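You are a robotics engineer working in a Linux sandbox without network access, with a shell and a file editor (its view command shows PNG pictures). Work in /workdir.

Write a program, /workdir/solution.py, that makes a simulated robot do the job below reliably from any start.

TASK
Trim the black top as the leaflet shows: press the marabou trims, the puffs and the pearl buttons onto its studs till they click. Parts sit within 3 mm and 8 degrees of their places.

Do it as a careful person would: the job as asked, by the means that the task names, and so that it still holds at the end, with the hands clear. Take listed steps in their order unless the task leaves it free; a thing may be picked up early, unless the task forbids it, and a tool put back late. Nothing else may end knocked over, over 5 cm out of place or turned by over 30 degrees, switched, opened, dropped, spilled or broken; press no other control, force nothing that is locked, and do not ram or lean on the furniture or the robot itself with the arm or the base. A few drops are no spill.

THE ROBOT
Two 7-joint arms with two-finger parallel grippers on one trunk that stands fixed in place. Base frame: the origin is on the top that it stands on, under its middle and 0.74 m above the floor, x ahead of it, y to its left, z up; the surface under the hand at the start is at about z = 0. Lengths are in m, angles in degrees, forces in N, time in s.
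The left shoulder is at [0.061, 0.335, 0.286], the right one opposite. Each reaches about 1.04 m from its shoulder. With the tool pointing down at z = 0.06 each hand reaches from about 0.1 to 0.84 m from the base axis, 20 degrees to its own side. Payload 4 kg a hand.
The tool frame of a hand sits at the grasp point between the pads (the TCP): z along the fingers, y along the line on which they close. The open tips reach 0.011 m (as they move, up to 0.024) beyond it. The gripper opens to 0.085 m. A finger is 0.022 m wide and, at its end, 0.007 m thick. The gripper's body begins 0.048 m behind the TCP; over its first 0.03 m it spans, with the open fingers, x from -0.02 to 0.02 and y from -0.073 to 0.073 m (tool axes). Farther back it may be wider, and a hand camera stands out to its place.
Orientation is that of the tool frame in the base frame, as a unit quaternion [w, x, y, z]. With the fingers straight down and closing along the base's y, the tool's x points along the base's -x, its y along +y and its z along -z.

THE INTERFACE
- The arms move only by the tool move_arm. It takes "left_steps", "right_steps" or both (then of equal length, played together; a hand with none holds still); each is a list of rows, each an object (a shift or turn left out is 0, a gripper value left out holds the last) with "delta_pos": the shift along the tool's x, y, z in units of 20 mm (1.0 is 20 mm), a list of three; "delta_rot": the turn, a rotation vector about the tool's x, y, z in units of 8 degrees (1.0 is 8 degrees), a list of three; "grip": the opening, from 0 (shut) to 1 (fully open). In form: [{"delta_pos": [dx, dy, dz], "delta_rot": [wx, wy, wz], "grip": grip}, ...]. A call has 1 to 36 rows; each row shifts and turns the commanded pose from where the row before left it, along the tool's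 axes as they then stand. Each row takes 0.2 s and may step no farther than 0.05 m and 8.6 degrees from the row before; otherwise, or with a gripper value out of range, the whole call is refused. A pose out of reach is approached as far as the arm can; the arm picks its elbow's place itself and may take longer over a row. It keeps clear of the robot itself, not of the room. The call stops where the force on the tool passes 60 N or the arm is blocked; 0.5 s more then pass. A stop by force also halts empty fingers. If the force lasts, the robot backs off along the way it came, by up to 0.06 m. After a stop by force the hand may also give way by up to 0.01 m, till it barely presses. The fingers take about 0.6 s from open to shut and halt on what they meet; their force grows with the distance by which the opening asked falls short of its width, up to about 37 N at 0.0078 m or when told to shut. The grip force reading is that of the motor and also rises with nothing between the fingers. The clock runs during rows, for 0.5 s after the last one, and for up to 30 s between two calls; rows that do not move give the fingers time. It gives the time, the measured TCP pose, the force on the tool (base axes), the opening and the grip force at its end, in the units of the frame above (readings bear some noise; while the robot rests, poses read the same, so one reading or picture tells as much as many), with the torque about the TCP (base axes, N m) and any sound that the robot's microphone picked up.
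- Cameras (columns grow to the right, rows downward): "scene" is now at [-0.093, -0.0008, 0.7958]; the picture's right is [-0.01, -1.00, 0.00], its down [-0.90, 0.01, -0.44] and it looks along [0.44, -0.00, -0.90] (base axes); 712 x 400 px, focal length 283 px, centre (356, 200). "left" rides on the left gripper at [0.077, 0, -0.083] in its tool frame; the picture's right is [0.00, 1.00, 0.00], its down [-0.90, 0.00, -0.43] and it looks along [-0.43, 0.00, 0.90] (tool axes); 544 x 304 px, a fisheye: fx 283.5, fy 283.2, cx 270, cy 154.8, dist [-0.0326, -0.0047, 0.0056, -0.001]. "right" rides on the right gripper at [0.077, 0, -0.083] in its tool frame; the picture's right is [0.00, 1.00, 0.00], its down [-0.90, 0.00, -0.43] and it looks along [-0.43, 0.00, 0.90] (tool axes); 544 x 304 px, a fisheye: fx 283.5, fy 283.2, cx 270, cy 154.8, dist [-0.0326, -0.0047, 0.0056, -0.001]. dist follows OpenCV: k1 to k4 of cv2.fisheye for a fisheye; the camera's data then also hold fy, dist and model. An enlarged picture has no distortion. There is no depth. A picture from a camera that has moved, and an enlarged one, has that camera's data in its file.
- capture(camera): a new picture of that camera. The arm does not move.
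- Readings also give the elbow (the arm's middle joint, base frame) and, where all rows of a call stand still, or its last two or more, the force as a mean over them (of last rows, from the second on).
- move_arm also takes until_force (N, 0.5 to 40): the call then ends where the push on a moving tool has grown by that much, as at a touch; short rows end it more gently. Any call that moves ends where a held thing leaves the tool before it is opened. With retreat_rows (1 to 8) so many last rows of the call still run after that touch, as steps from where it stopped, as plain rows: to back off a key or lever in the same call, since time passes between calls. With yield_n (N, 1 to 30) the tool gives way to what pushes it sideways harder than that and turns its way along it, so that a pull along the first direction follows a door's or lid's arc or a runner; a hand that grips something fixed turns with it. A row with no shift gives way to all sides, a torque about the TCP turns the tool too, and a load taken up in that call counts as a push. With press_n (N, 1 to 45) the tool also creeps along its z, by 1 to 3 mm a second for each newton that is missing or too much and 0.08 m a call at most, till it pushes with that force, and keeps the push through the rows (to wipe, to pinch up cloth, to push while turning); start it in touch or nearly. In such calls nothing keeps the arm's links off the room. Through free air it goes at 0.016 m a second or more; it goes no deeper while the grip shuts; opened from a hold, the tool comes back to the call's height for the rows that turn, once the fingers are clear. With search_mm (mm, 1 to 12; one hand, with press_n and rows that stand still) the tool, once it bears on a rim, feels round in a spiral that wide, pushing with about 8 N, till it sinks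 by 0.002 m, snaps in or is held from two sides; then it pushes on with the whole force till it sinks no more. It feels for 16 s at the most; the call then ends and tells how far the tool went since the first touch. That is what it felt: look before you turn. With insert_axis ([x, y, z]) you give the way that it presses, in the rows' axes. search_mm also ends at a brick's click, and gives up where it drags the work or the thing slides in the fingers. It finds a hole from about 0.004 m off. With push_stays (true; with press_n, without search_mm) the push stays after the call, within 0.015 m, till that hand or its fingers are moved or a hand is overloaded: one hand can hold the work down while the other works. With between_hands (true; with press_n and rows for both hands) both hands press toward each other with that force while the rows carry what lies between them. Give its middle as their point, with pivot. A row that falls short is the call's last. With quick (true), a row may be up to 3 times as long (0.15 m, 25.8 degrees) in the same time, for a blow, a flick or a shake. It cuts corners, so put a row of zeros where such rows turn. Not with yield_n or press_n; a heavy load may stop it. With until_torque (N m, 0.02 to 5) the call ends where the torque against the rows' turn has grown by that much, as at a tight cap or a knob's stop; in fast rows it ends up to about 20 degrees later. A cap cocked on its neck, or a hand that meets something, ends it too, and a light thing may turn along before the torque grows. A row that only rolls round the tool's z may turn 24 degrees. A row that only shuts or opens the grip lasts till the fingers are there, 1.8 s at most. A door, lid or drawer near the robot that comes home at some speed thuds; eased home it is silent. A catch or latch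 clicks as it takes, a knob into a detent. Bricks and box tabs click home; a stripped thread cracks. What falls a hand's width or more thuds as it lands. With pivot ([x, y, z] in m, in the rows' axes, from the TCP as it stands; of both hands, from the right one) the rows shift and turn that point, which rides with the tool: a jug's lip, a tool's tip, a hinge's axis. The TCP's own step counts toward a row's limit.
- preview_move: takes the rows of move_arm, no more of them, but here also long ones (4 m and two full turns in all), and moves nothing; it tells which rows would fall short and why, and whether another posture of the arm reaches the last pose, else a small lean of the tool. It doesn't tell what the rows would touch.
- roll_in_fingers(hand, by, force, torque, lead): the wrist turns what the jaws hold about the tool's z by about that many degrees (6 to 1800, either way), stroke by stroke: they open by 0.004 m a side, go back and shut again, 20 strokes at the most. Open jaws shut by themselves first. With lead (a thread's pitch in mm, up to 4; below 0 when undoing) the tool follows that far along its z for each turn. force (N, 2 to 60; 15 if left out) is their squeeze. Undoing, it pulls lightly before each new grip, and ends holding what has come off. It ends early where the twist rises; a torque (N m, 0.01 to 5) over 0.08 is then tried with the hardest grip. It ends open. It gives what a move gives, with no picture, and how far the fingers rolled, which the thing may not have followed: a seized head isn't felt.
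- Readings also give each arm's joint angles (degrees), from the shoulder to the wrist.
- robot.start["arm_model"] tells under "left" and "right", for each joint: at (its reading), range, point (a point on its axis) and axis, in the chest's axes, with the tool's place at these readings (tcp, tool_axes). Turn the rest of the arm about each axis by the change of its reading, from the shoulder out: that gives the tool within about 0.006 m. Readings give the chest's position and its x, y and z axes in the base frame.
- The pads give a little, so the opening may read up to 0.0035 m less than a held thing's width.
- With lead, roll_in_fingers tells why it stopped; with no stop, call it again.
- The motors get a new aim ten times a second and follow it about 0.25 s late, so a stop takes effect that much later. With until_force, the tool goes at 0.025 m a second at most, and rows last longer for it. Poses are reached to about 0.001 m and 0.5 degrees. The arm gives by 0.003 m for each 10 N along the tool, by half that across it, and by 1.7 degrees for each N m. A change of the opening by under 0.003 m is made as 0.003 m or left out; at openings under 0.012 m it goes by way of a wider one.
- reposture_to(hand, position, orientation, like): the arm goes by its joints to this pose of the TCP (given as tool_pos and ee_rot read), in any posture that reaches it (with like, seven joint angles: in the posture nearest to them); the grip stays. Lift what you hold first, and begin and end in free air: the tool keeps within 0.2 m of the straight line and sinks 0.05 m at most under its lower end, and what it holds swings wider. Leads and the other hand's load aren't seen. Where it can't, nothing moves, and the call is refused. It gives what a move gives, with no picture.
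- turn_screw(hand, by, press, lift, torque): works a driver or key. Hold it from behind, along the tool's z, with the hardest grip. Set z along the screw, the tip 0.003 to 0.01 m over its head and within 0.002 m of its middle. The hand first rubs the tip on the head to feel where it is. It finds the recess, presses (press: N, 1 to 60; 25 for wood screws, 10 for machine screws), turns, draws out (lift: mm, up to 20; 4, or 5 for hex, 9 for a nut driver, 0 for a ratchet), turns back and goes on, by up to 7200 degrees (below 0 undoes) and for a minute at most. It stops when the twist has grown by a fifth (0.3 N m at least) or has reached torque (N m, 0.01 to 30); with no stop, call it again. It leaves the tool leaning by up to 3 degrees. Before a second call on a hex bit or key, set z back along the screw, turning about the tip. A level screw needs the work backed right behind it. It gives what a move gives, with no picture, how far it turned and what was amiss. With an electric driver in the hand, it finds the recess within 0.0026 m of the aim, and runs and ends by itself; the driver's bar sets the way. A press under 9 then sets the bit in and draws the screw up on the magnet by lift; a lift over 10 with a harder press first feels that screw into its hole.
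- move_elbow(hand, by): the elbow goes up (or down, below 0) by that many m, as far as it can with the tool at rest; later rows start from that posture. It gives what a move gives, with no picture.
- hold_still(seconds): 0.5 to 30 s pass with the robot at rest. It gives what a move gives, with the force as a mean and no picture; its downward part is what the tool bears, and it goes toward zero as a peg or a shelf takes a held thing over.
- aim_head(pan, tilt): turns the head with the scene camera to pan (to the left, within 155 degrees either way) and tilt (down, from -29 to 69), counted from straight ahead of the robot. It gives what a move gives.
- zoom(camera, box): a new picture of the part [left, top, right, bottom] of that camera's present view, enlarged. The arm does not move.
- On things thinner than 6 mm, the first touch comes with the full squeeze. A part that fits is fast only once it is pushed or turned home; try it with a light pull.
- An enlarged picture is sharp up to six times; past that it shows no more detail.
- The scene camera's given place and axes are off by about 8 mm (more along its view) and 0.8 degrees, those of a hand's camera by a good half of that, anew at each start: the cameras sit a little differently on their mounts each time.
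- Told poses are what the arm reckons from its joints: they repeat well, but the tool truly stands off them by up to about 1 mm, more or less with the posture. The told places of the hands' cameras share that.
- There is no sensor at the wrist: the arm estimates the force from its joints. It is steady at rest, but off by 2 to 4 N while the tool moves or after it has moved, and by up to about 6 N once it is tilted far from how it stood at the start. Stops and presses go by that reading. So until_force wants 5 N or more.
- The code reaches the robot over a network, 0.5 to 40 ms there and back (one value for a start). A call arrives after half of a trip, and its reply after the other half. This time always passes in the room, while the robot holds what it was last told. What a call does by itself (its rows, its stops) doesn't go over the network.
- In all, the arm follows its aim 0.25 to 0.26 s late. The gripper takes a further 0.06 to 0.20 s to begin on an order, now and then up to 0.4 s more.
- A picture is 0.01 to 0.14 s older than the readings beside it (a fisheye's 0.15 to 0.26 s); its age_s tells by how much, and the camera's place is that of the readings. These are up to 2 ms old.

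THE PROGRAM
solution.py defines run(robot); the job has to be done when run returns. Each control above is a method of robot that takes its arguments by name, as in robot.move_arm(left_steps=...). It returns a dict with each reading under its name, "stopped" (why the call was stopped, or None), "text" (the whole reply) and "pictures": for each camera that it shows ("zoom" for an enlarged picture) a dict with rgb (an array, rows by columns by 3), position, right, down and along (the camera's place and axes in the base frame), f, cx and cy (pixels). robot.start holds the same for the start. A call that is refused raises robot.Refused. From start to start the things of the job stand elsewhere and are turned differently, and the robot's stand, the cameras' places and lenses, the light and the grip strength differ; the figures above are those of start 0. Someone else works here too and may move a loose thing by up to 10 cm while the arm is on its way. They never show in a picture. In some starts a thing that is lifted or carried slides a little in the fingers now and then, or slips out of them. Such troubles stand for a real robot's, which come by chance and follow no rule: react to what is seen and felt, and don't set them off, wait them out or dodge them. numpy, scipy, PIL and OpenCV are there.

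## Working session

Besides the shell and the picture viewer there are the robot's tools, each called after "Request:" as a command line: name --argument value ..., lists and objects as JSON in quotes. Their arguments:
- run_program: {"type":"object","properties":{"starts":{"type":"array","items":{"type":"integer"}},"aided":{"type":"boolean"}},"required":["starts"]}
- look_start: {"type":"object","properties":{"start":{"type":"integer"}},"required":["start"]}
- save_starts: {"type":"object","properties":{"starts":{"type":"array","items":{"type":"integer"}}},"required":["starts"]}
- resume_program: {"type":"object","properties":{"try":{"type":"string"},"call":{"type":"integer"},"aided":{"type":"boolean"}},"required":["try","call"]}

Start 0 reads:
t: 0.0
left_tool_pos: [0.5399, 0.0632, 0.3283]
left_ee_rot: [0.001, -0.002, 1.0, -0.001]
left_wrist_force: [0.0, 0.0, 0.0]
left_ft_torque: [0.0, 0.0, 0.0]
left_finger_gap: 0.0852
left_grip_force: 0.0
left_joint angles: [15.8, 36.7, -29.3, 54.9, 17.0, 91.8, 140.4]
left_elbow: [0.301, 0.2678, 0.6249]
right_tool_pos: [0.4668, -0.378, 0.2792]
right_ee_rot: [0.0, -0.001, 1.0, 0.0]
right_wrist_force: [0.0, 0.0, 0.0]
right_ft_torque: [0.0, 0.0, 0.0]
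right_finger_gap: 0.0852
right_grip_force: 0.0
right_joint angles: [36.1, 22.0, 60.8, 95.0, -19.9, 74.7, -151.8]
right_elbow: [0.197, -0.2412, 0.6741]
chest position: [0.0, -0.0001, 0.2859]
chest axes: [[1.0, 0.0004, 0.0], [-0.0004, 1.0, 0.0], [0.0, 0.0, 1.0]]
head pan, tilt: [-0.6, 63.7]
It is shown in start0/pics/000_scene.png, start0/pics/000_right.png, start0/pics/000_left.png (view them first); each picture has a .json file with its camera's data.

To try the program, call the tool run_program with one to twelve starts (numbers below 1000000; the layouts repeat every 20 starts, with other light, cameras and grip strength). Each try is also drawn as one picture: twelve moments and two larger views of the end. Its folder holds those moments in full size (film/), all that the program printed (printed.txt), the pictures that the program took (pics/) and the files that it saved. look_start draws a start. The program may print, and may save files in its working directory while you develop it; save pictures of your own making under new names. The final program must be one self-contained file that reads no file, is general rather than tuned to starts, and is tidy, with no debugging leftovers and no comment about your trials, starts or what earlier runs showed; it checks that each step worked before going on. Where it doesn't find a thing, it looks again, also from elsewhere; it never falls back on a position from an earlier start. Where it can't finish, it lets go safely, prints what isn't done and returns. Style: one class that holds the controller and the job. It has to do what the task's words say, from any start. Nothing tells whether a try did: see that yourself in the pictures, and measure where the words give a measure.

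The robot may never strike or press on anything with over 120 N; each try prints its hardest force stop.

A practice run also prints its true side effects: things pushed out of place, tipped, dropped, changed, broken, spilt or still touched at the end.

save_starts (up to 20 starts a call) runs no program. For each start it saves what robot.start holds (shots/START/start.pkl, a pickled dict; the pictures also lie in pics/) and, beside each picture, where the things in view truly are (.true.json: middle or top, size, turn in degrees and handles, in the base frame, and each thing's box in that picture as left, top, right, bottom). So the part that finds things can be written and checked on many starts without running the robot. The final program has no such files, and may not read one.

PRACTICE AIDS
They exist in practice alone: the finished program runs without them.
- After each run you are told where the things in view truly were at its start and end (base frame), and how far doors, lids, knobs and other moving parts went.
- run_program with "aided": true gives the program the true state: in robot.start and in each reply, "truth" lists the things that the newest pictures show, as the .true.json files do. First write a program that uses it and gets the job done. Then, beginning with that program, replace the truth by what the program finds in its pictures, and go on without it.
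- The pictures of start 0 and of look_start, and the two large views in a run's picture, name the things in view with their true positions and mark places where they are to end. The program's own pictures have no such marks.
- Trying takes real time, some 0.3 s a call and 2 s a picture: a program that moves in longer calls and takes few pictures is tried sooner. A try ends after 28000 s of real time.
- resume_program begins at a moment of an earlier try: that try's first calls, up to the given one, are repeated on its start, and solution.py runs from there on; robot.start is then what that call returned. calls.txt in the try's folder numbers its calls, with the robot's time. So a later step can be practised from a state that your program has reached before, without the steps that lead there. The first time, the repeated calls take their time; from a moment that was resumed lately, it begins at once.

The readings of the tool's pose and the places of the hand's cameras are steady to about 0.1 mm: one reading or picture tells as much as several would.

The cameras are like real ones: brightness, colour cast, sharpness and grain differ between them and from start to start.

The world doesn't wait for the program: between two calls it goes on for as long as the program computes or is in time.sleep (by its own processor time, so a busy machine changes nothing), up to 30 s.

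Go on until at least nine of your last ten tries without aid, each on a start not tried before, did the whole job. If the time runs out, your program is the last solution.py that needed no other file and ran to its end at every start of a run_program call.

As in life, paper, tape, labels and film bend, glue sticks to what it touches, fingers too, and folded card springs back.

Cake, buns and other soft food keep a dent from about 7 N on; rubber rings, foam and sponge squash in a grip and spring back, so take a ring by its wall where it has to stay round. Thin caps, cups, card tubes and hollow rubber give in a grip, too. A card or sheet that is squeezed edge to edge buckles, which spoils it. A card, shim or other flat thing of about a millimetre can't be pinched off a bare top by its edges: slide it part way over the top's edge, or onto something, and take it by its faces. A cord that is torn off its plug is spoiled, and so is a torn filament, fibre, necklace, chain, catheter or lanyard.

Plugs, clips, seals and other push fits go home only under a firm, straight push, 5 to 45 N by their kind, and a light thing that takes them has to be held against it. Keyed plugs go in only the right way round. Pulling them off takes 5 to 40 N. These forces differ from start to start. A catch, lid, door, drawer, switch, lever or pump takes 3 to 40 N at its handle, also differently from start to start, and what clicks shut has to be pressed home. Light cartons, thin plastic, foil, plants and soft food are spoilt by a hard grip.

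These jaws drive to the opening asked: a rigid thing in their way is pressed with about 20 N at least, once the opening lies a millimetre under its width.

```bash
cd /workdir; ls -laR . | head -50; cat start0/pics/*.json; nproc; free -g; python3 -V
```

```text
.:
total 16
drwxr-xr-x  4 agent agent 4096 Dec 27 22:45 .
drwxr-xr-x 22 root  root  4096 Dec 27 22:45 ..
drwxr-xr-x  2 agent agent 4096 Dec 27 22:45 pics
drwxr-xr-x  3 agent agent 4096 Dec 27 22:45 start0

./pics:
total 8
drwxr-xr-x 2 agent agent 4096 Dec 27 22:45 .
drwxr-xr-x 4 agent agent 4096 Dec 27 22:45 ..

./start0:
total 12
drwxr-xr-x 3 agent agent 4096 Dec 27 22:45 .
drwxr-xr-x 4 agent agent 4096 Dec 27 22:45 ..
drwxr-xr-x 2 agent agent 4096 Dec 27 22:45 pics

./start0/pics:
total 964
drwxr-xr-x 2 agent agent   4096 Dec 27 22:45 .
drwxr-xr-x 3 agent agent   4096 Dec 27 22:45 ..
-rw-r--r-- 1 agent agent    273 Jan  1  1970 000_left.json
-rw-r--r-- 1 agent agent 271943 Jan  1  1970 000_left.png
-rw-r--r-- 1 agent agent    273 Jan  1  1970 000_right.json
-rw-r--r-- 1 agent agent 256105 Jan  1  1970 000_right.png
-rw-r--r-- 1 agent agent    200 Jan  1  1970 000_scene.json
-rw-r--r-- 1 agent agent 433289 Jan  1  1970 000_scene.png
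{"position": [0.4628, 0.0642, 0.4112], "right": [-0.0034, 1.0, -0.0029], "down": [0.9028, 0.0043, 0.4299], "along": [0.4299, -0.0011, -0.9028], "f": 283.5, "cx": 270.0, "cy": 154.8, "fy": 283.2, "dist": [-0.0326, -0.0047, 0.0056, -0.001], "model": "fisheye", "age_s": 0.23}{"position": [0.3896, -0.3785, 0.3627], "right": [-0.0014, 1.0, -0.0012], "down": [0.903, 0.0018, 0.4297], "along": [0.4297, -0.0005, -0.903], "f": 283.5, "cx": 270.0, "cy": 154.8, "fy": 283.2, "dist": [-0.0326, -0.0047, 0.0056, -0.001], "model": "fisheye", "age_s": 0.181}{"position": [-0.093, -0.0008, 0.7958], "right": [-0.0107, -0.9999, 0.0], "down": [-0.8963, 0.0096, -0.4434], "along": [0.4433, -0.0048, -0.8963], "f": 283.3, "cx": 356.0, "cy": 200.0, "age_s": 0.022}2
               total        used        free      shared  buff/cache   available
Mem:               3           0           3           0           0           3
Swap:              0           0           0
Python 3.13.15
```

View /workdir/start0/pics/000_scene.png

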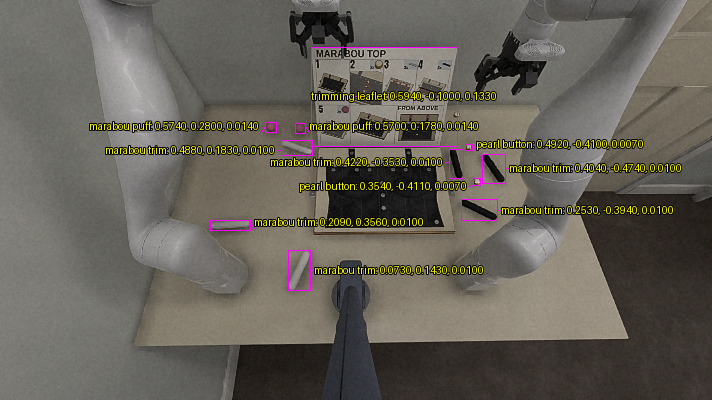

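View /workdir/start0/pics/000_left.png

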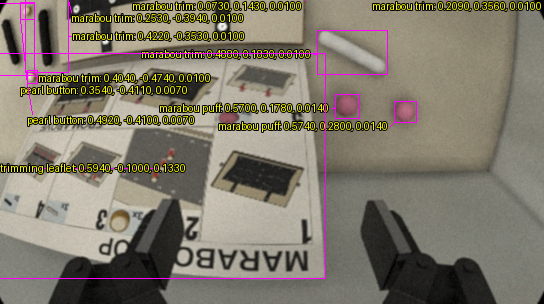

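View /workdir/start0/pics/000_right.png

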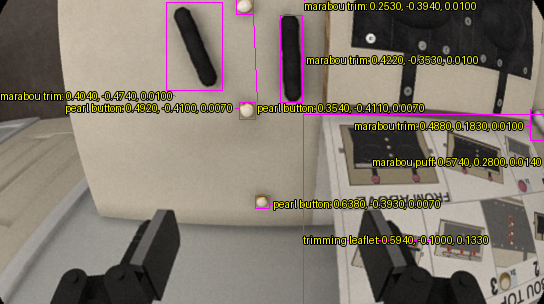

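Request:
save_starts --starts '[0,1,2,3,4,5,6,7,8,9,10,11,12,13,14,15,16,17,18,19]'

```text
shots/0: start.pkl, pics/000_scene.true.json, pics/000_right.true.json, pics/000_left.true.json
shots/1: start.pkl, pics/000_scene.true.json, pics/000_right.true.json, pics/000_left.true.json
shots/2: start.pkl, pics/000_scene.true.json, pics/000_right.true.json, pics/000_left.true.json
shots/3: start.pkl, pics/000_scene.true.json, pics/000_right.true.json, pics/000_left.true.json
shots/4: start.pkl, pics/000_scene.true.json, pics/000_right.true.json, pics/000_left.true.json
shots/5: start.pkl, pics/000_scene.true.json, pics/000_right.true.json, pics/000_left.true.json
shots/6: start.pkl, pics/000_scene.true.json, pics/000_right.true.json, pics/000_left.true.json
shots/7: start.pkl, pics/000_scene.true.json, pics/000_right.true.json, pics/000_left.true.json
shots/8: start.pkl, pics/000_scene.true.json, pics/000_right.true.json, pics/000_left.true.json
shots/9: start.pkl, pics/000_scene.true.json, pics/000_right.true.json, pics/000_left.true.json
shots/10: start.pkl, pics/000_scene.true.json, pics/000_right.true.json, pics/000_left.true.json
shots/11: start.pkl, pics/000_scene.true.json, pics/000_right.true.json, pics/000_left.true.json
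shots/12: start.pkl, pics/000_scene.true.json, pics/000_right.true.json, pics/000_left.true.json
shots/13: start.pkl, pics/000_scene.true.json, pics/000_right.true.json, pics/000_left.true.json
shots/14: start.pkl, pics/000_scene.true.json, pics/000_right.true.json, pics/000_left.true.json
shots/15: start.pkl, pics/000_scene.true.json, pics/000_right.true.json, pics/000_left.true.json
shots/16: start.pkl, pics/000_scene.true.json, pics/000_right.true.json, pics/000_left.true.json
shots/17: start.pkl, pics/000_scene.true.json, pics/000_right.true.json, pics/000_left.true.json
shots/18: start.pkl, pics/000_scene.true.json, pics/000_right.true.json, pics/000_left.true.json
shots/19: start.pkl, pics/000_scene.true.json, pics/000_right.true.json, pics/000_left.true.json
```

Request:
look_start --start 1

```text
t: 0.0
left_tool_pos: [0.4081, 0.511, 0.3061]
left_ee_rot: [0.0, 0.0, 1.0, 0.001]
left_wrist_force: [0.0, 0.0, 0.0]
left_ft_torque: [0.0, 0.0, 0.0]
left_finger_gap: 0.0853
left_grip_force: 0.0
left_joint angles: [-5.4, 12.5, 27.9, 93.7, -6.0, 75.2, -145.7]
left_elbow: [0.1531, 0.345, 0.6958]
right_tool_pos: [0.3764, 0.0016, 0.3533]
right_ee_rot: [0.0, 0.0, 1.0, 0.0]
right_wrist_force: [0.0, 0.0, 0.0]
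right_ft_torque: [0.0, 0.0, 0.0]
right_finger_gap: 0.0853
right_grip_force: 0.1
right_joint angles: [46.8, 20.1, 0.9, 73.2, -0.3, 86.7, 134.1]
right_elbow: [0.1631, -0.2279, 0.681]
chest position: [0.0, -0.0001, 0.2857]
chest axes: [[1.0, 0.0, 0.0], [0.0, 1.0, 0.0], [0.0, 0.0, 1.0]]
head pan, tilt: [15.4, 60.9]
pictures: runs/002_start1/pics/000_scene.png, runs/002_start1/pics/000_right.png, runs/002_start1/pics/000_left.png
```

```bash
cd /workdir; ls shots/0 shots/0/pics; cat shots/0/pics/000_scene.true.json; python3 -c "
import pickle
d=pickle.load(open('shots/0/start.pkl','rb'))
for k,v in d.items():
    if k=='pictures':
        for c,p in v.items(): print(c,{a:(b if a!='rgb' else b.shape) for a,b in p.items()})
    else: print(k,repr(v))
"; pip list 2>/dev/null
```

```text
shots/0:
pics
start.pkl

shots/0/pics:
000_left.json
000_left.png
000_left.true.json
000_right.json
000_right.png
000_right.true.json
000_scene.json
000_scene.png
000_scene.true.json
{"time_s": 0.0, "things": [{"name": "marabou trim", "centre": [0.488, 0.183, 0.01], "size": [0.112, 0.022, 0.019], "yaw": -113.0, "tilt": 0, "foot_top_z": [0.0, 0.019], "box": [281, 140, 312, 155]}, {"name": "marabou trim", "centre": [0.209, 0.356, 0.01], "size": [0.112, 0.022, 0.019], "yaw": -85.0, "tilt": 0, "foot_top_z": [0.0, 0.019], "box": [210, 220, 250, 230]}, {"name": "marabou trim", "centre": [0.073, 0.143, 0.01], "size": [0.112, 0.022, 0.019], "yaw": -21.0, "tilt": 0, "foot_top_z": [0.0, 0.019], "box": [288, 250, 310, 290]}, {"name": "marabou trim", "centre": [0.253, -0.394, 0.01], "size": [0.112, 0.022, 0.019], "yaw": -121.0, "tilt": 0, "foot_top_z": [0.0, 0.019], "box": [461, 199, 497, 220]}, {"name": "marabou trim", "centre": [0.404, -0.474, 0.01], "size": [0.112, 0.022, 0.019], "yaw": -160.0, "tilt":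 0, "foot_top_z": [0.0, 0.019], "box": [482, 154, 505, 183]}, {"name": "marabou trim", "centre": [0.422, -0.353, 0.01], "size": [0.112, 0.022, 0.019], "yaw": 3.0, "tilt": 0, "foot_top_z": [0.0, 0.019], "box": [449, 149, 463, 178]}, {"name": "marabou puff", "centre": [0.574, 0.28, 0.014], "size": [0.035, 0.035, 0.028], "yaw": 133.0, "tilt": 0, "foot_top_z": [0.0, 0.028], "box": [265, 122, 276, 132]}, {"name": "marabou puff", "centre": [0.57, 0.178, 0.014], "size": [0.035, 0.035, 0.028], "yaw": -155.0, "tilt": 0, "foot_top_z": [0.0, 0.028], "box": [295, 123, 305, 133]}, {"name": "pearl button", "centre": [0.354, -0.411, 0.007], "size": [0.02, 0.02, 0.013], "yaw": 139.0, "tilt": 0, "foot_top_z": [0.0, 0.013], "box": [473, 178, 480, 185]}, {"name": "pearl button", "centre": [0.492, -0.41, 0.007], "size": [0.02, 0.02, 0.013], "yaw": 142.0, "tilt": 0, "foot_top_z": [0.0, 0.013], "box": [465, 144, 472, 150]}, {"name": "pearl button", "centre": [0.638, -0.393, 0.007], "size": [0.02, 0.02, 0.013], "yaw": -49.0, "tilt": 0, "foot_top_z": [0.0, 0.013]}, {"name": "trimming leaflet", "centre": [0.594, -0.1, 0.133], "size": [0.42, 0.193, 0.265], "yaw": -90.0, "tilt": 0, "foot_top_z": [0.0, 0.265], "box": [311, 47, 457, 146]}]}stopped None
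text 't: 0.0\nleft_tool_pos: [0.5399, 0.0632, 0.3283]\nleft_ee_rot: [0.001, -0.002, 1.0, -0.001]\nleft_wrist_force: [0.0, 0.0, 0.0]\nleft_ft_torque: [0.0, 0.0, 0.0]\nleft_finger_gap: 0.0852\nleft_grip_force: 0.0\nleft_joint angles: [15.8, 36.7, -29.3, 54.9, 17.0, 91.8, 140.4]\nleft_elbow: [0.301, 0.2678, 0.6249]\nright_tool_pos: [0.4668, -0.378, 0.2792]\nright_ee_rot: [0.0, -0.001, 1.0, 0.0]\nright_wrist_force: [0.0, 0.0, 0.0]\nright_ft_torque: [0.0, 0.0, 0.0]\nright_finger_gap: 0.0852\nright_grip_force: 0.0\nright_joint angles: [36.1, 22.0, 60.8, 95.0, -19.9, 74.7, -151.8]\nright_elbow: [0.197, -0.2412, 0.6741]\nchest position: [0.0, -0.0001, 0.2859]\nchest axes: [[1.0, 0.0004, 0.0], [-0.0004, 1.0, 0.0], [0.0, 0.0, 1.0]]\nhead pan, tilt: [-0.6, 63.7]'
t 0.0
left_tool_pos [0.5399, 0.0632, 0.3283]
left_ee_rot [0.001, -0.002, 1.0, -0.001]
left_wrist_force [0.0, 0.0, 0.0]
left_ft_torque [0.0, 0.0, 0.0]
left_finger_gap 0.0852
left_grip_force 0.0
left_joint angles [15.8, 36.7, -29.3, 54.9, 17.0, 91.8, 140.4]
left_elbow [0.301, 0.2678, 0.6249]
right_tool_pos [0.4668, -0.378, 0.2792]
right_ee_rot [0.0, -0.001, 1.0, 0.0]
right_wrist_force [0.0, 0.0, 0.0]
right_ft_torque [0.0, 0.0, 0.0]
right_finger_gap 0.0852
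right_grip_force 0.0
right_joint angles [36.1, 22.0, 60.8, 95.0, -19.9, 74.7, -151.8]
right_elbow [0.197, -0.2412, 0.6741]
chest position [0.0, -0.0001, 0.2859]
chest axes [[1.0, 0.0004, 0.0], [-0.0004, 1.0, 0.0], [0.0, 0.0, 1.0]]
head pan, tilt [-0.6, 63.7]
scene {'position': array([-0.093 , -0.0008,  0.7958]), 'right': array([-0.0107, -0.9999,  0.    ]), 'down': array([-0.8963,  0.0096, -0.4434]), 'along': array([ 0.4433, -0.0048, -0.8963]), 'f': 283.3, 'cx': 356.0, 'cy': 200.0, 'age_s': 0.022, 'rgb': (400, 712, 3)}
right {'position': array([ 0.3896, -0.3785,  0.3627]), 'right': array([-0.0014,  1.    , -0.0012]), 'down': array([0.903 , 0.0018, 0.4297]), 'along': array([ 4.297e-01, -5.000e-04, -9.030e-01]), 'f': 283.5, 'cx': 270.0, 'cy': 154.8, 'fy': 283.2, 'dist': array([-0.0326, -0.0047,  0.0056, -0.001 ]), 'model': 'fisheye', 'age_s': 0.181, 'rgb': (304, 544, 3)}
left {'position': array([0.4628, 0.0642, 0.4112]), 'right': array([-0.0034,  1.    , -0.0029]), 'down': array([0.9028, 0.0043, 0.4299]), 'along': array([ 0.4299, -0.0011, -0.9028]), 'f': 283.5, 'cx': 270.0, 'cy': 154.8, 'fy': 283.2, 'dist': array([-0.0326, -0.0047,  0.0056, -0.001 ]), 'model': 'fisheye', 'age_s': 0.23, 'rgb': (304, 544, 3)}
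arm_model {'left': {'at': [15.83, 36.69, -29.31, 54.94, 16.98, 91.85, 140.39], 'range': [[-175.0, 175.0], [-126.0, 126.0], [-175.0, 175.0], [2.0, 145.0], [-175.0, 175.0], [-117.0, 117.0], [-175.0, 175.0]], 'point': [[0.06, 0.33, -0.1283], [0.0615, 0.3352, 0.0], [0.1841, 0.307, 0.1687], [0.3011, 0.268, 0.3393], [0.458, 0.131, 0.3483], [0.5396, 0.0635, 0.3519], [0.5397, 0.0631, 0.1844]], 'axis': [[0.0, 0.0, -1.0], [0.2728, 0.9621, 0.0], [0.5748, -0.163, 0.8019], [0.6155, 0.7318, -0.2925], [0.7715, -0.6353, 0.0341], [0.6357, 0.772, -0.0006], [0.001, -0.0017, -1.0]], 'slides': [False, False, False, False, False, False, False], 'tcp': [0.5399, 0.0629, 0.0424], 'tool_axes': [[-1.0, -0.0024, -0.001], [-0.0024, 1.0, -0.0017], [0.001, -0.0017, -1.0]]}, 'right': {'at': [36.13, 22.04, 60.79, 95.04, -19.87, 74.66, -151.76], 'range': [[-175.0, 175.0], [-126.0, 126.0], [-175.0, 175.0], [2.0, 145.0], [-175.0, 175.0], [-117.0, 117.0], [-175.0, 175.0]], 'point': [[0.06, -0.33, -0.1283], [0.0632, -0.3343, 0.0], [0.1307, -0.2929, 0.195], [0.1968, -0.2408, 0.388], [0.3763, -0.3303, 0.3309], [0.4664, -0.3785, 0.3029], [0.4666, -0.3783, 0.1355]], 'axis': [[0.0, 0.0, 1.0], [-0.5897, 0.8077, 0.0], [-0.3031, -0.2213, -0.9269], [0.3657, 0.8712, -0.3275], [-0.85, 0.4559, 0.2638], [0.4728, 0.8812, 0.0003], [-0.0008, 0.0001, 1.0]], 'slides': [False, False, False, False, False, False, False], 'tcp': [0.4667, -0.3783, -0.0066], 'tool_axes': [[-1.0, -0.0005, -0.0008], [-0.0005, 1.0, -0.0001], [0.0008, -0.0001, -1.0]]}}
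```

View /workdir/runs/002_start1/pics/000_scene.png

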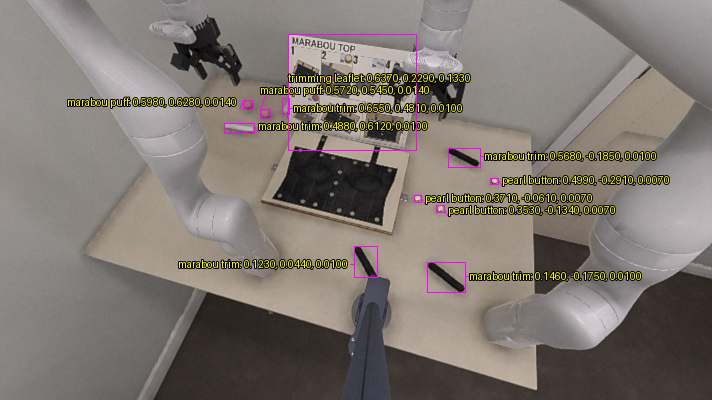

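```bash
cd /workdir; mkdir -p dev v; cat > dev/sheet.py <<'E'
import pickle,numpy as np,cv2,json
for k in range(0,20,6):
    ims=[]
    for s in range(k,min(k+6,20)):
        d=pickle.load(open(f'shots/{s}/start.pkl','rb'))
        im=d['pictures']['scene']['rgb'][...,::-1].copy()
        cv2.putText(im,str(s),(5,25),0,0.8,(0,0,255),2)
        ims.append(im)
    while len(ims)<6: ims.append(ims[0]*0)
    cv2.imwrite(f'v/sheet{k}.png',np.vstack([np.hstack(ims[i:i+2]) for i in (0,2,4)]))
for s in range(20):
    d=pickle.load(open(f'shots/{s}/start.pkl','rb'))
    th={}
    for c in ('scene','left','right'):
        for t in json.load(open(f'shots/{s}/pics/000_{c}.true.json'))['things']:
            th[(t['name'],tuple(t['centre']))]=t
    print(s,d['head pan, tilt'],d['pictures']['scene']['position'],d['left_tool_pos'],d['right_tool_pos'],d['chest position'])
    print('   ',' | '.join(f"{t['name'].split()[1][:4]} {t['centre'][0]:.2f},{t['centre'][1]:.2f}" + (f" yaw{t['yaw']} {t['size']} z{t['foot_top_z']}" if 'leaf' in t['name'] else '') for t in sorted(th.values(),key=lambda t:t['name'])))
    print('   ',set((t['name'],tuple(t['size'])) for t in th.values() if 'leaf' not in t['name']))
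E
python3 dev/sheet.py
```

```text
0 [-0.6, 63.7] [-0.093  -0.0008  0.7958] [0.5399, 0.0632, 0.3283] [0.4668, -0.378, 0.2792] [0.0, -0.0001, 0.2859]
    puff 0.57,0.28 | puff 0.57,0.18 | trim 0.49,0.18 | trim 0.21,0.36 | trim 0.07,0.14 | trim 0.25,-0.39 | trim 0.40,-0.47 | trim 0.42,-0.35 | butt 0.35,-0.41 | butt 0.49,-0.41 | butt 0.64,-0.39 | leaf 0.59,-0.10 yaw-90.0 [0.42, 0.193, 0.265] z[0.0, 0.265]
    {('marabou trim', (0.112, 0.022, 0.019)), ('marabou puff', (0.035, 0.035, 0.028)), ('pearl button', (0.02, 0.02, 0.013))}
1 [15.4, 60.9] [-0.0918  0.0188  0.7991] [0.4081, 0.511, 0.3061] [0.3764, 0.0016, 0.3533] [0.0, -0.0001, 0.2857]
    puff 0.57,0.55 | puff 0.60,0.63 | trim 0.20,0.48 | trim 0.66,0.48 | trim 0.49,0.61 | trim 0.57,-0.18 | trim 0.12,0.04 | trim 0.15,-0.17 | butt 0.35,-0.13 | butt 0.50,-0.29 | butt 0.37,-0.06 | leaf 0.64,0.23 yaw-88.0 [0.42, 0.193, 0.265] z[0.0, 0.265]
    {('marabou trim', (0.112, 0.022, 0.019)), ('marabou puff', (0.035, 0.035, 0.028)), ('pearl button', (0.02, 0.02, 0.013))}
2 [-6.5, 65.4] [-0.0958 -0.0074  0.7939] [0.4558, 0.2958, 0.3255] [0.4529, -0.0766, 0.3521] [-0.0, -0.0001, 0.2857]
    puff 0.35,0.38 | puff 0.37,0.32 | trim 0.24,0.38 | trim 0.33,0.50 | trim 0.49,0.45 | trim 0.54,-0.25 | trim 0.32,-0.28 | trim 0.40,-0.41 | butt 0.46,-0.22 | butt 0.27,-0.36 | butt 0.65,-0.26 | leaf 0.59,0.05 yaw-90.0 [0.42, 0.193, 0.265] z[0.0, 0.265]
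    {('marabou trim', (0.112, 0.022, 0.019)), ('marabou puff', (0.035, 0.035, 0.028)), ('pearl button', (0.02, 0.02, 0.013))}
3 [-3.6, 65.9] [-0.0962 -0.0041  0.7933] [0.43, 0.1625, 0.2761] [0.4037, -0.2195, 0.3471] [-0.0, 0.0, 0.2859]
    puff 0.22,0.30 | puff 0.47,0.28 | trim 0.33,0.44 | trim 0.42,0.33 | trim 0.05,0.20 | trim 0.17,-0.31 | trim 0.35,-0.34 | trim 0.55,-0.35 | butt 0.30,-0.36 | butt 0.45,-0.34 | butt 0.22,-0.42 | leaf 0.54,0.00 yaw-91.0 [0.42, 0.193, 0.265] z[0.0, 0.265]
    {('marabou trim', (0.112, 0.022, 0.019)), ('marabou puff', (0.035, 0.035, 0.028)), ('pearl button', (0.02, 0.02, 0.013))}
4 [5.9, 62.0] [-0.0911  0.0071  0.7978] [0.4824, 0.2495, 0.312] [0.4386, -0.1381, 0.2912] [0.0001, -0.0001, 0.2857]
    puff 0.48,0.33 | puff 0.54,0.37 | trim 0.36,0.43 | trim 0.41,0.28 | trim 0.50,0.27 | trim 0.65,-0.39 | trim 0.43,-0.40 | trim 0.26,-0.37 | butt 0.13,-0.19 | butt 0.17,-0.10 | butt 0.26,-0.26 | leaf 0.64,0.00 yaw-90.0 [0.42, 0.193, 0.265] z[0.0, 0.265]
    {('marabou trim', (0.112, 0.022, 0.019)), ('marabou puff', (0.035, 0.035, 0.028)), ('pearl button', (0.02, 0.02, 0.013))}
5 [-21.7, 62.6] [-0.0965 -0.0253  0.7971] [0.4567, 0.0553, 0.2524] [0.3644, -0.2808, 0.3536] [0.0, 0.0, 0.2858]
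    puff 0.57,0.23 | puff 0.13,0.14 | trim 0.43,0.26 | trim 0.41,0.33 | trim 0.36,0.15 | trim 0.17,-0.41 | trim 0.54,-0.53 | trim 0.37,-0.41 | butt 0.48,-0.36 | butt 0.53,-0.44 | butt 0.24,-0.50 | leaf 0.60,-0.10 yaw-91.0 [0.42, 0.193, 0.265] z[0.0, 0.265]
    {('marabou trim', (0.112, 0.022, 0.019)), ('marabou puff', (0.035, 0.035, 0.028)), ('pearl button', (0.02, 0.02, 0.013))}
6 [11.1, 59.0] [-0.0848  0.0147  0.7959] [0.439, 0.1368, 0.2601] [0.505, -0.2005, 0.2555] [-0.0002, -0.0001, 0.2857]
    puff 0.26,0.28 | puff 0.59,0.33 | trim 0.39,0.42 | trim 0.42,0.29 | trim 0.65,0.44 | trim 0.66,-0.41 | trim 0.55,-0.35 | trim 0.30,-0.34 | butt 0.41,-0.33 | butt 0.47,-0.31 | butt 0.44,-0.48 | leaf 0.64,0.00 yaw-89.0 [0.42, 0.193, 0.265] z[0.0, 0.265]
    {('marabou trim', (0.112, 0.022, 0.019)), ('marabou puff', (0.035, 0.035, 0.028)), ('pearl button', (0.02, 0.02, 0.013))}
7 [-11.2, 65.7] [-0.097  -0.0125  0.7936] [0.4345, 0.153, 0.2569] [0.4954, -0.2234, 0.2767] [-0.0, 0.0, 0.2858]
    puff 0.35,0.35 | puff 0.33,0.27 | trim 0.24,0.40 | trim 0.54,0.43 | trim 0.51,0.30 | trim 0.19,-0.42 | trim 0.55,-0.34 | trim 0.19,-0.31 | butt 0.30,-0.31 | butt 0.41,-0.36 | butt 0.35,-0.30 | leaf 0.54,-0.01 yaw-91.0 [0.42, 0.193, 0.265] z[0.0, 0.265]
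    {('marabou trim', (0.112, 0.022, 0.019)), ('marabou puff', (0.035, 0.035, 0.028)), ('pearl button', (0.02, 0.02, 0.013))}
8 [-12.8, 53.3] [-0.082  -0.0177  0.8091] [0.4268, 0.1717, 0.3042] [0.4949, -0.2256, 0.3049] [0.0, -0.0, 0.2857]
    puff 0.49,0.20 | puff 0.57,0.27 | trim 0.41,0.40 | trim 0.29,0.27 | trim 0.42,0.30 | trim 0.24,-0.44 | trim 0.23,-0.35 | trim 0.58,-0.48 | butt 0.45,-0.29 | butt 0.49,-0.34 | butt 0.41,-0.45 | leaf 0.64,-0.04 yaw-90.0 [0.42, 0.193, 0.265] z[0.0, 0.265]
    {('marabou trim', (0.112, 0.022, 0.019)), ('marabou puff', (0.035, 0.035, 0.028)), ('pearl button', (0.02, 0.02, 0.013))}
9 [-13.5, 63.3] [-0.0944 -0.0158  0.7962] [0.4319, 0.157, 0.3153] [0.4574, -0.2928, 0.2735] [-0.0, -0.0002, 0.2857]
    puff 0.43,0.45 | puff 0.35,0.30 | trim 0.53,0.34 | trim 0.18,0.39 | trim 0.17,0.18 | trim 0.37,-0.34 | trim 0.56,-0.49 | trim 0.59,-0.32 | butt 0.49,-0.32 | butt 0.52,-0.39 | butt 0.46,-0.45 | leaf 0.64,0.00 yaw-90.0 [0.42, 0.193, 0.265] z[0.0, 0.265]
    {('marabou trim', (0.112, 0.022, 0.019)), ('marabou puff', (0.035, 0.035, 0.028)), ('pearl button', (0.02, 0.02, 0.013))}
10 [0.1, 57.8] [-8.530e-02  1.000e-04  8.031e-01] [0.4184, 0.1894, 0.3208] [0.4361, -0.1457, 0.2934] [0.0, 0.0001, 0.2858]
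    puff 0.29,0.31 | puff 0.57,0.43 | trim 0.23,0.29 | trim 0.45,0.48 | trim 0.49,0.34 | trim 0.59,-0.27 | trim 0.43,-0.28 | trim 0.44,-0.47 | butt 0.23,-0.30 | butt 0.27,-0.38 | butt 0.65,-0.36 | leaf 0.64,0.00 yaw-90.0 [0.42, 0.193, 0.265] z[0.0, 0.265]
    {('marabou trim', (0.112, 0.022, 0.019)), ('marabou puff', (0.035, 0.035, 0.028)), ('pearl button', (0.02, 0.02, 0.013))}
11 [19.5, 50.0] [-0.0811  0.0279  0.8139] [0.43, 0.1643, 0.2667] [0.4855, -0.2437, 0.2999] [-0.0001, 0.0001, 0.2858]
    puff 0.29,0.25 | puff 0.15,0.27 | trim 0.20,0.43 | trim 0.41,0.44 | trim 0.41,0.30 | trim 0.42,-0.40 | trim 0.29,-0.34 | trim 0.63,-0.25 | butt 0.57,-0.35 | butt 0.51,-0.28 | butt 0.59,-0.30 | leaf 0.64,0.00 yaw-91.0 [0.42, 0.193, 0.265] z[0.0, 0.265]
    {('marabou trim', (0.112, 0.022, 0.019)), ('marabou puff', (0.035, 0.035, 0.028)), ('pearl button', (0.02, 0.02, 0.013))}
12 [-3.2, 61.6] [-0.0903 -0.0039  0.7983] [0.4161, 0.1963, 0.3436] [0.427, -0.1694, 0.2593] [0.0001, 0.0, 0.2857]
    puff 0.68,0.26 | puff 0.40,0.28 | trim 0.35,0.39 | trim 0.48,0.32 | trim 0.17,0.22 | trim 0.60,-0.46 | trim 0.40,-0.28 | trim 0.26,-0.30 | butt 0.57,-0.32 | butt 0.61,-0.26 | butt 0.41,-0.35 | leaf 0.64,0.00 yaw-92.0 [0.42, 0.193, 0.265] z[0.0, 0.265]
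    {('marabou trim', (0.112, 0.022, 0.019)), ('marabou puff', (0.035, 0.035, 0.028)), ('pearl button', (0.02, 0.02, 0.013))}
13 [17.1, 68.8] [-0.103   0.0176  0.7902] [0.5225, 0.3416, 0.2589] [0.4516, -0.0866, 0.2657] [0.0, -0.0001, 0.2858]
    puff 0.30,0.48 | puff 0.46,0.33 | trim 0.32,0.38 | trim 0.19,0.36 | trim 0.37,0.56 | trim 0.11,-0.25 | trim 0.56,-0.26 | trim 0.38,-0.39 | butt 0.32,-0.30 | butt 0.34,-0.20 | butt 0.41,-0.24 | leaf 0.59,0.05 yaw-90.0 [0.42, 0.193, 0.265] z[0.0, 0.265]
    {('marabou trim', (0.112, 0.022, 0.019)), ('marabou puff', (0.035, 0.035, 0.028)), ('pearl button', (0.02, 0.02, 0.013))}
14 [14.1, 64.7] [-0.0965  0.016   0.7946] [0.3845, 0.2524, 0.3462] [0.4475, -0.1026, 0.3132] [0.0001, -0.0002, 0.2859]
    puff 0.17,0.34 | puff 0.56,0.32 | trim 0.24,0.47 | trim 0.34,0.37 | trim 0.36,0.50 | trim 0.40,-0.18 | trim 0.40,-0.26 | trim 0.44,-0.40 | butt 0.54,-0.26 | butt 0.26,-0.32 | butt 0.16,-0.30 | leaf 0.59,0.03 yaw-90.0 [0.42, 0.193, 0.265] z[0.0, 0.265]
    {('marabou trim', (0.112, 0.022, 0.019)), ('marabou puff', (0.035, 0.035, 0.028)), ('pearl button', (0.02, 0.02, 0.013))}
15 [1.2, 59.9] [-0.0881  0.0015  0.8004] [0.3973, 0.2319, 0.3578] [0.4469, -0.1039, 0.2984] [-0.0002, -0.0001, 0.2858]
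    puff 0.52,0.49 | puff 0.14,0.18 | trim 0.62,0.36 | trim 0.40,0.38 | trim 0.48,0.31 | trim 0.64,-0.31 | trim 0.39,-0.39 | trim 0.47,-0.37 | butt 0.19,-0.28 | butt 0.42,-0.24 | butt 0.51,-0.29 | leaf 0.64,-0.01 yaw-88.0 [0.42, 0.193, 0.265] z[0.0, 0.265]
    {('marabou trim', (0.112, 0.022, 0.019)), ('marabou puff', (0.035, 0.035, 0.028)), ('pearl button', (0.02, 0.02, 0.013))}
16 [-9.2, 57.3] [-0.0857 -0.0121  0.8037] [0.4141, 0.2008, 0.3416] [0.3611, -0.103, 0.3468] [-0.0001, -0.0, 0.2858]
    puff 0.63,0.31 | puff 0.48,0.32 | trim 0.49,0.25 | trim 0.37,0.34 | trim 0.54,0.42 | trim 0.29,-0.43 | trim 0.44,-0.31 | trim 0.61,-0.31 | butt 0.17,-0.24 | butt 0.47,-0.25 | butt 0.53,-0.25 | leaf 0.59,0.00 yaw-90.0 [0.42, 0.193, 0.265] z[0.0, 0.265]
    {('marabou trim', (0.112, 0.022, 0.019)), ('marabou puff', (0.035, 0.035, 0.028)), ('pearl button', (0.02, 0.02, 0.013))}
17 [-8.5, 62.9] [-0.0928 -0.01    0.7967] [0.4213, 0.1845, 0.3532] [0.4267, -0.1716, 0.2733] [-0.0, 0.0001, 0.2857]
    puff 0.56,0.30 | puff 0.12,0.13 | trim 0.42,0.41 | trim 0.20,0.32 | trim 0.30,0.28 | trim 0.43,-0.46 | trim 0.22,-0.38 | trim 0.47,-0.35 | butt 0.54,-0.46 | butt 0.32,-0.39 | butt 0.40,-0.33 | leaf 0.59,-0.06 yaw-91.0 [0.42, 0.193, 0.265] z[0.0, 0.265]
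    {('marabou trim', (0.112, 0.022, 0.019)), ('marabou puff', (0.035, 0.035, 0.028)), ('pearl button', (0.02, 0.02, 0.013))}
18 [9.7, 60.1] [-0.0893  0.012   0.8001] [0.4316, 0.33, 0.2811] [0.3659, -0.0912, 0.3336] [0.0001, -0.0, 0.2858]
    puff 0.53,0.36 | puff 0.15,0.52 | trim 0.32,0.42 | trim 0.34,0.54 | trim 0.44,0.44 | trim 0.26,-0.23 | trim 0.29,-0.40 | trim 0.34,-0.25 | butt 0.40,-0.14 | butt 0.40,-0.27 | butt 0.46,-0.22 | leaf 0.59,0.10 yaw-90.0 [0.42, 0.193, 0.265] z[0.0, 0.265]
    {('marabou trim', (0.112, 0.022, 0.019)), ('marabou puff', (0.035, 0.035, 0.028)), ('pearl button', (0.02, 0.02, 0.013))}
19 [5.5, 63.2] [-0.0928  0.0064  0.7964] [0.4301, 0.1624, 0.3065] [0.4318, -0.1583, 0.2599] [-0.0001, -0.0001, 0.2857]
    puff 0.40,0.29 | puff 0.46,0.41 | trim 0.32,0.32 | trim 0.43,0.49 | trim 0.20,0.39 | trim 0.18,-0.31 | trim 0.31,-0.46 | trim 0.54,-0.41 | butt 0.45,-0.28 | butt 0.34,-0.29 | butt 0.43,-0.37 | leaf 0.64,0.01 yaw-88.0 [0.42, 0.193, 0.265] z[0.0, 0.265]
    {('marabou trim', (0.112, 0.022, 0.019)), ('marabou puff', (0.035, 0.035, 0.028)), ('pearl button', (0.02, 0.02, 0.013))}
```

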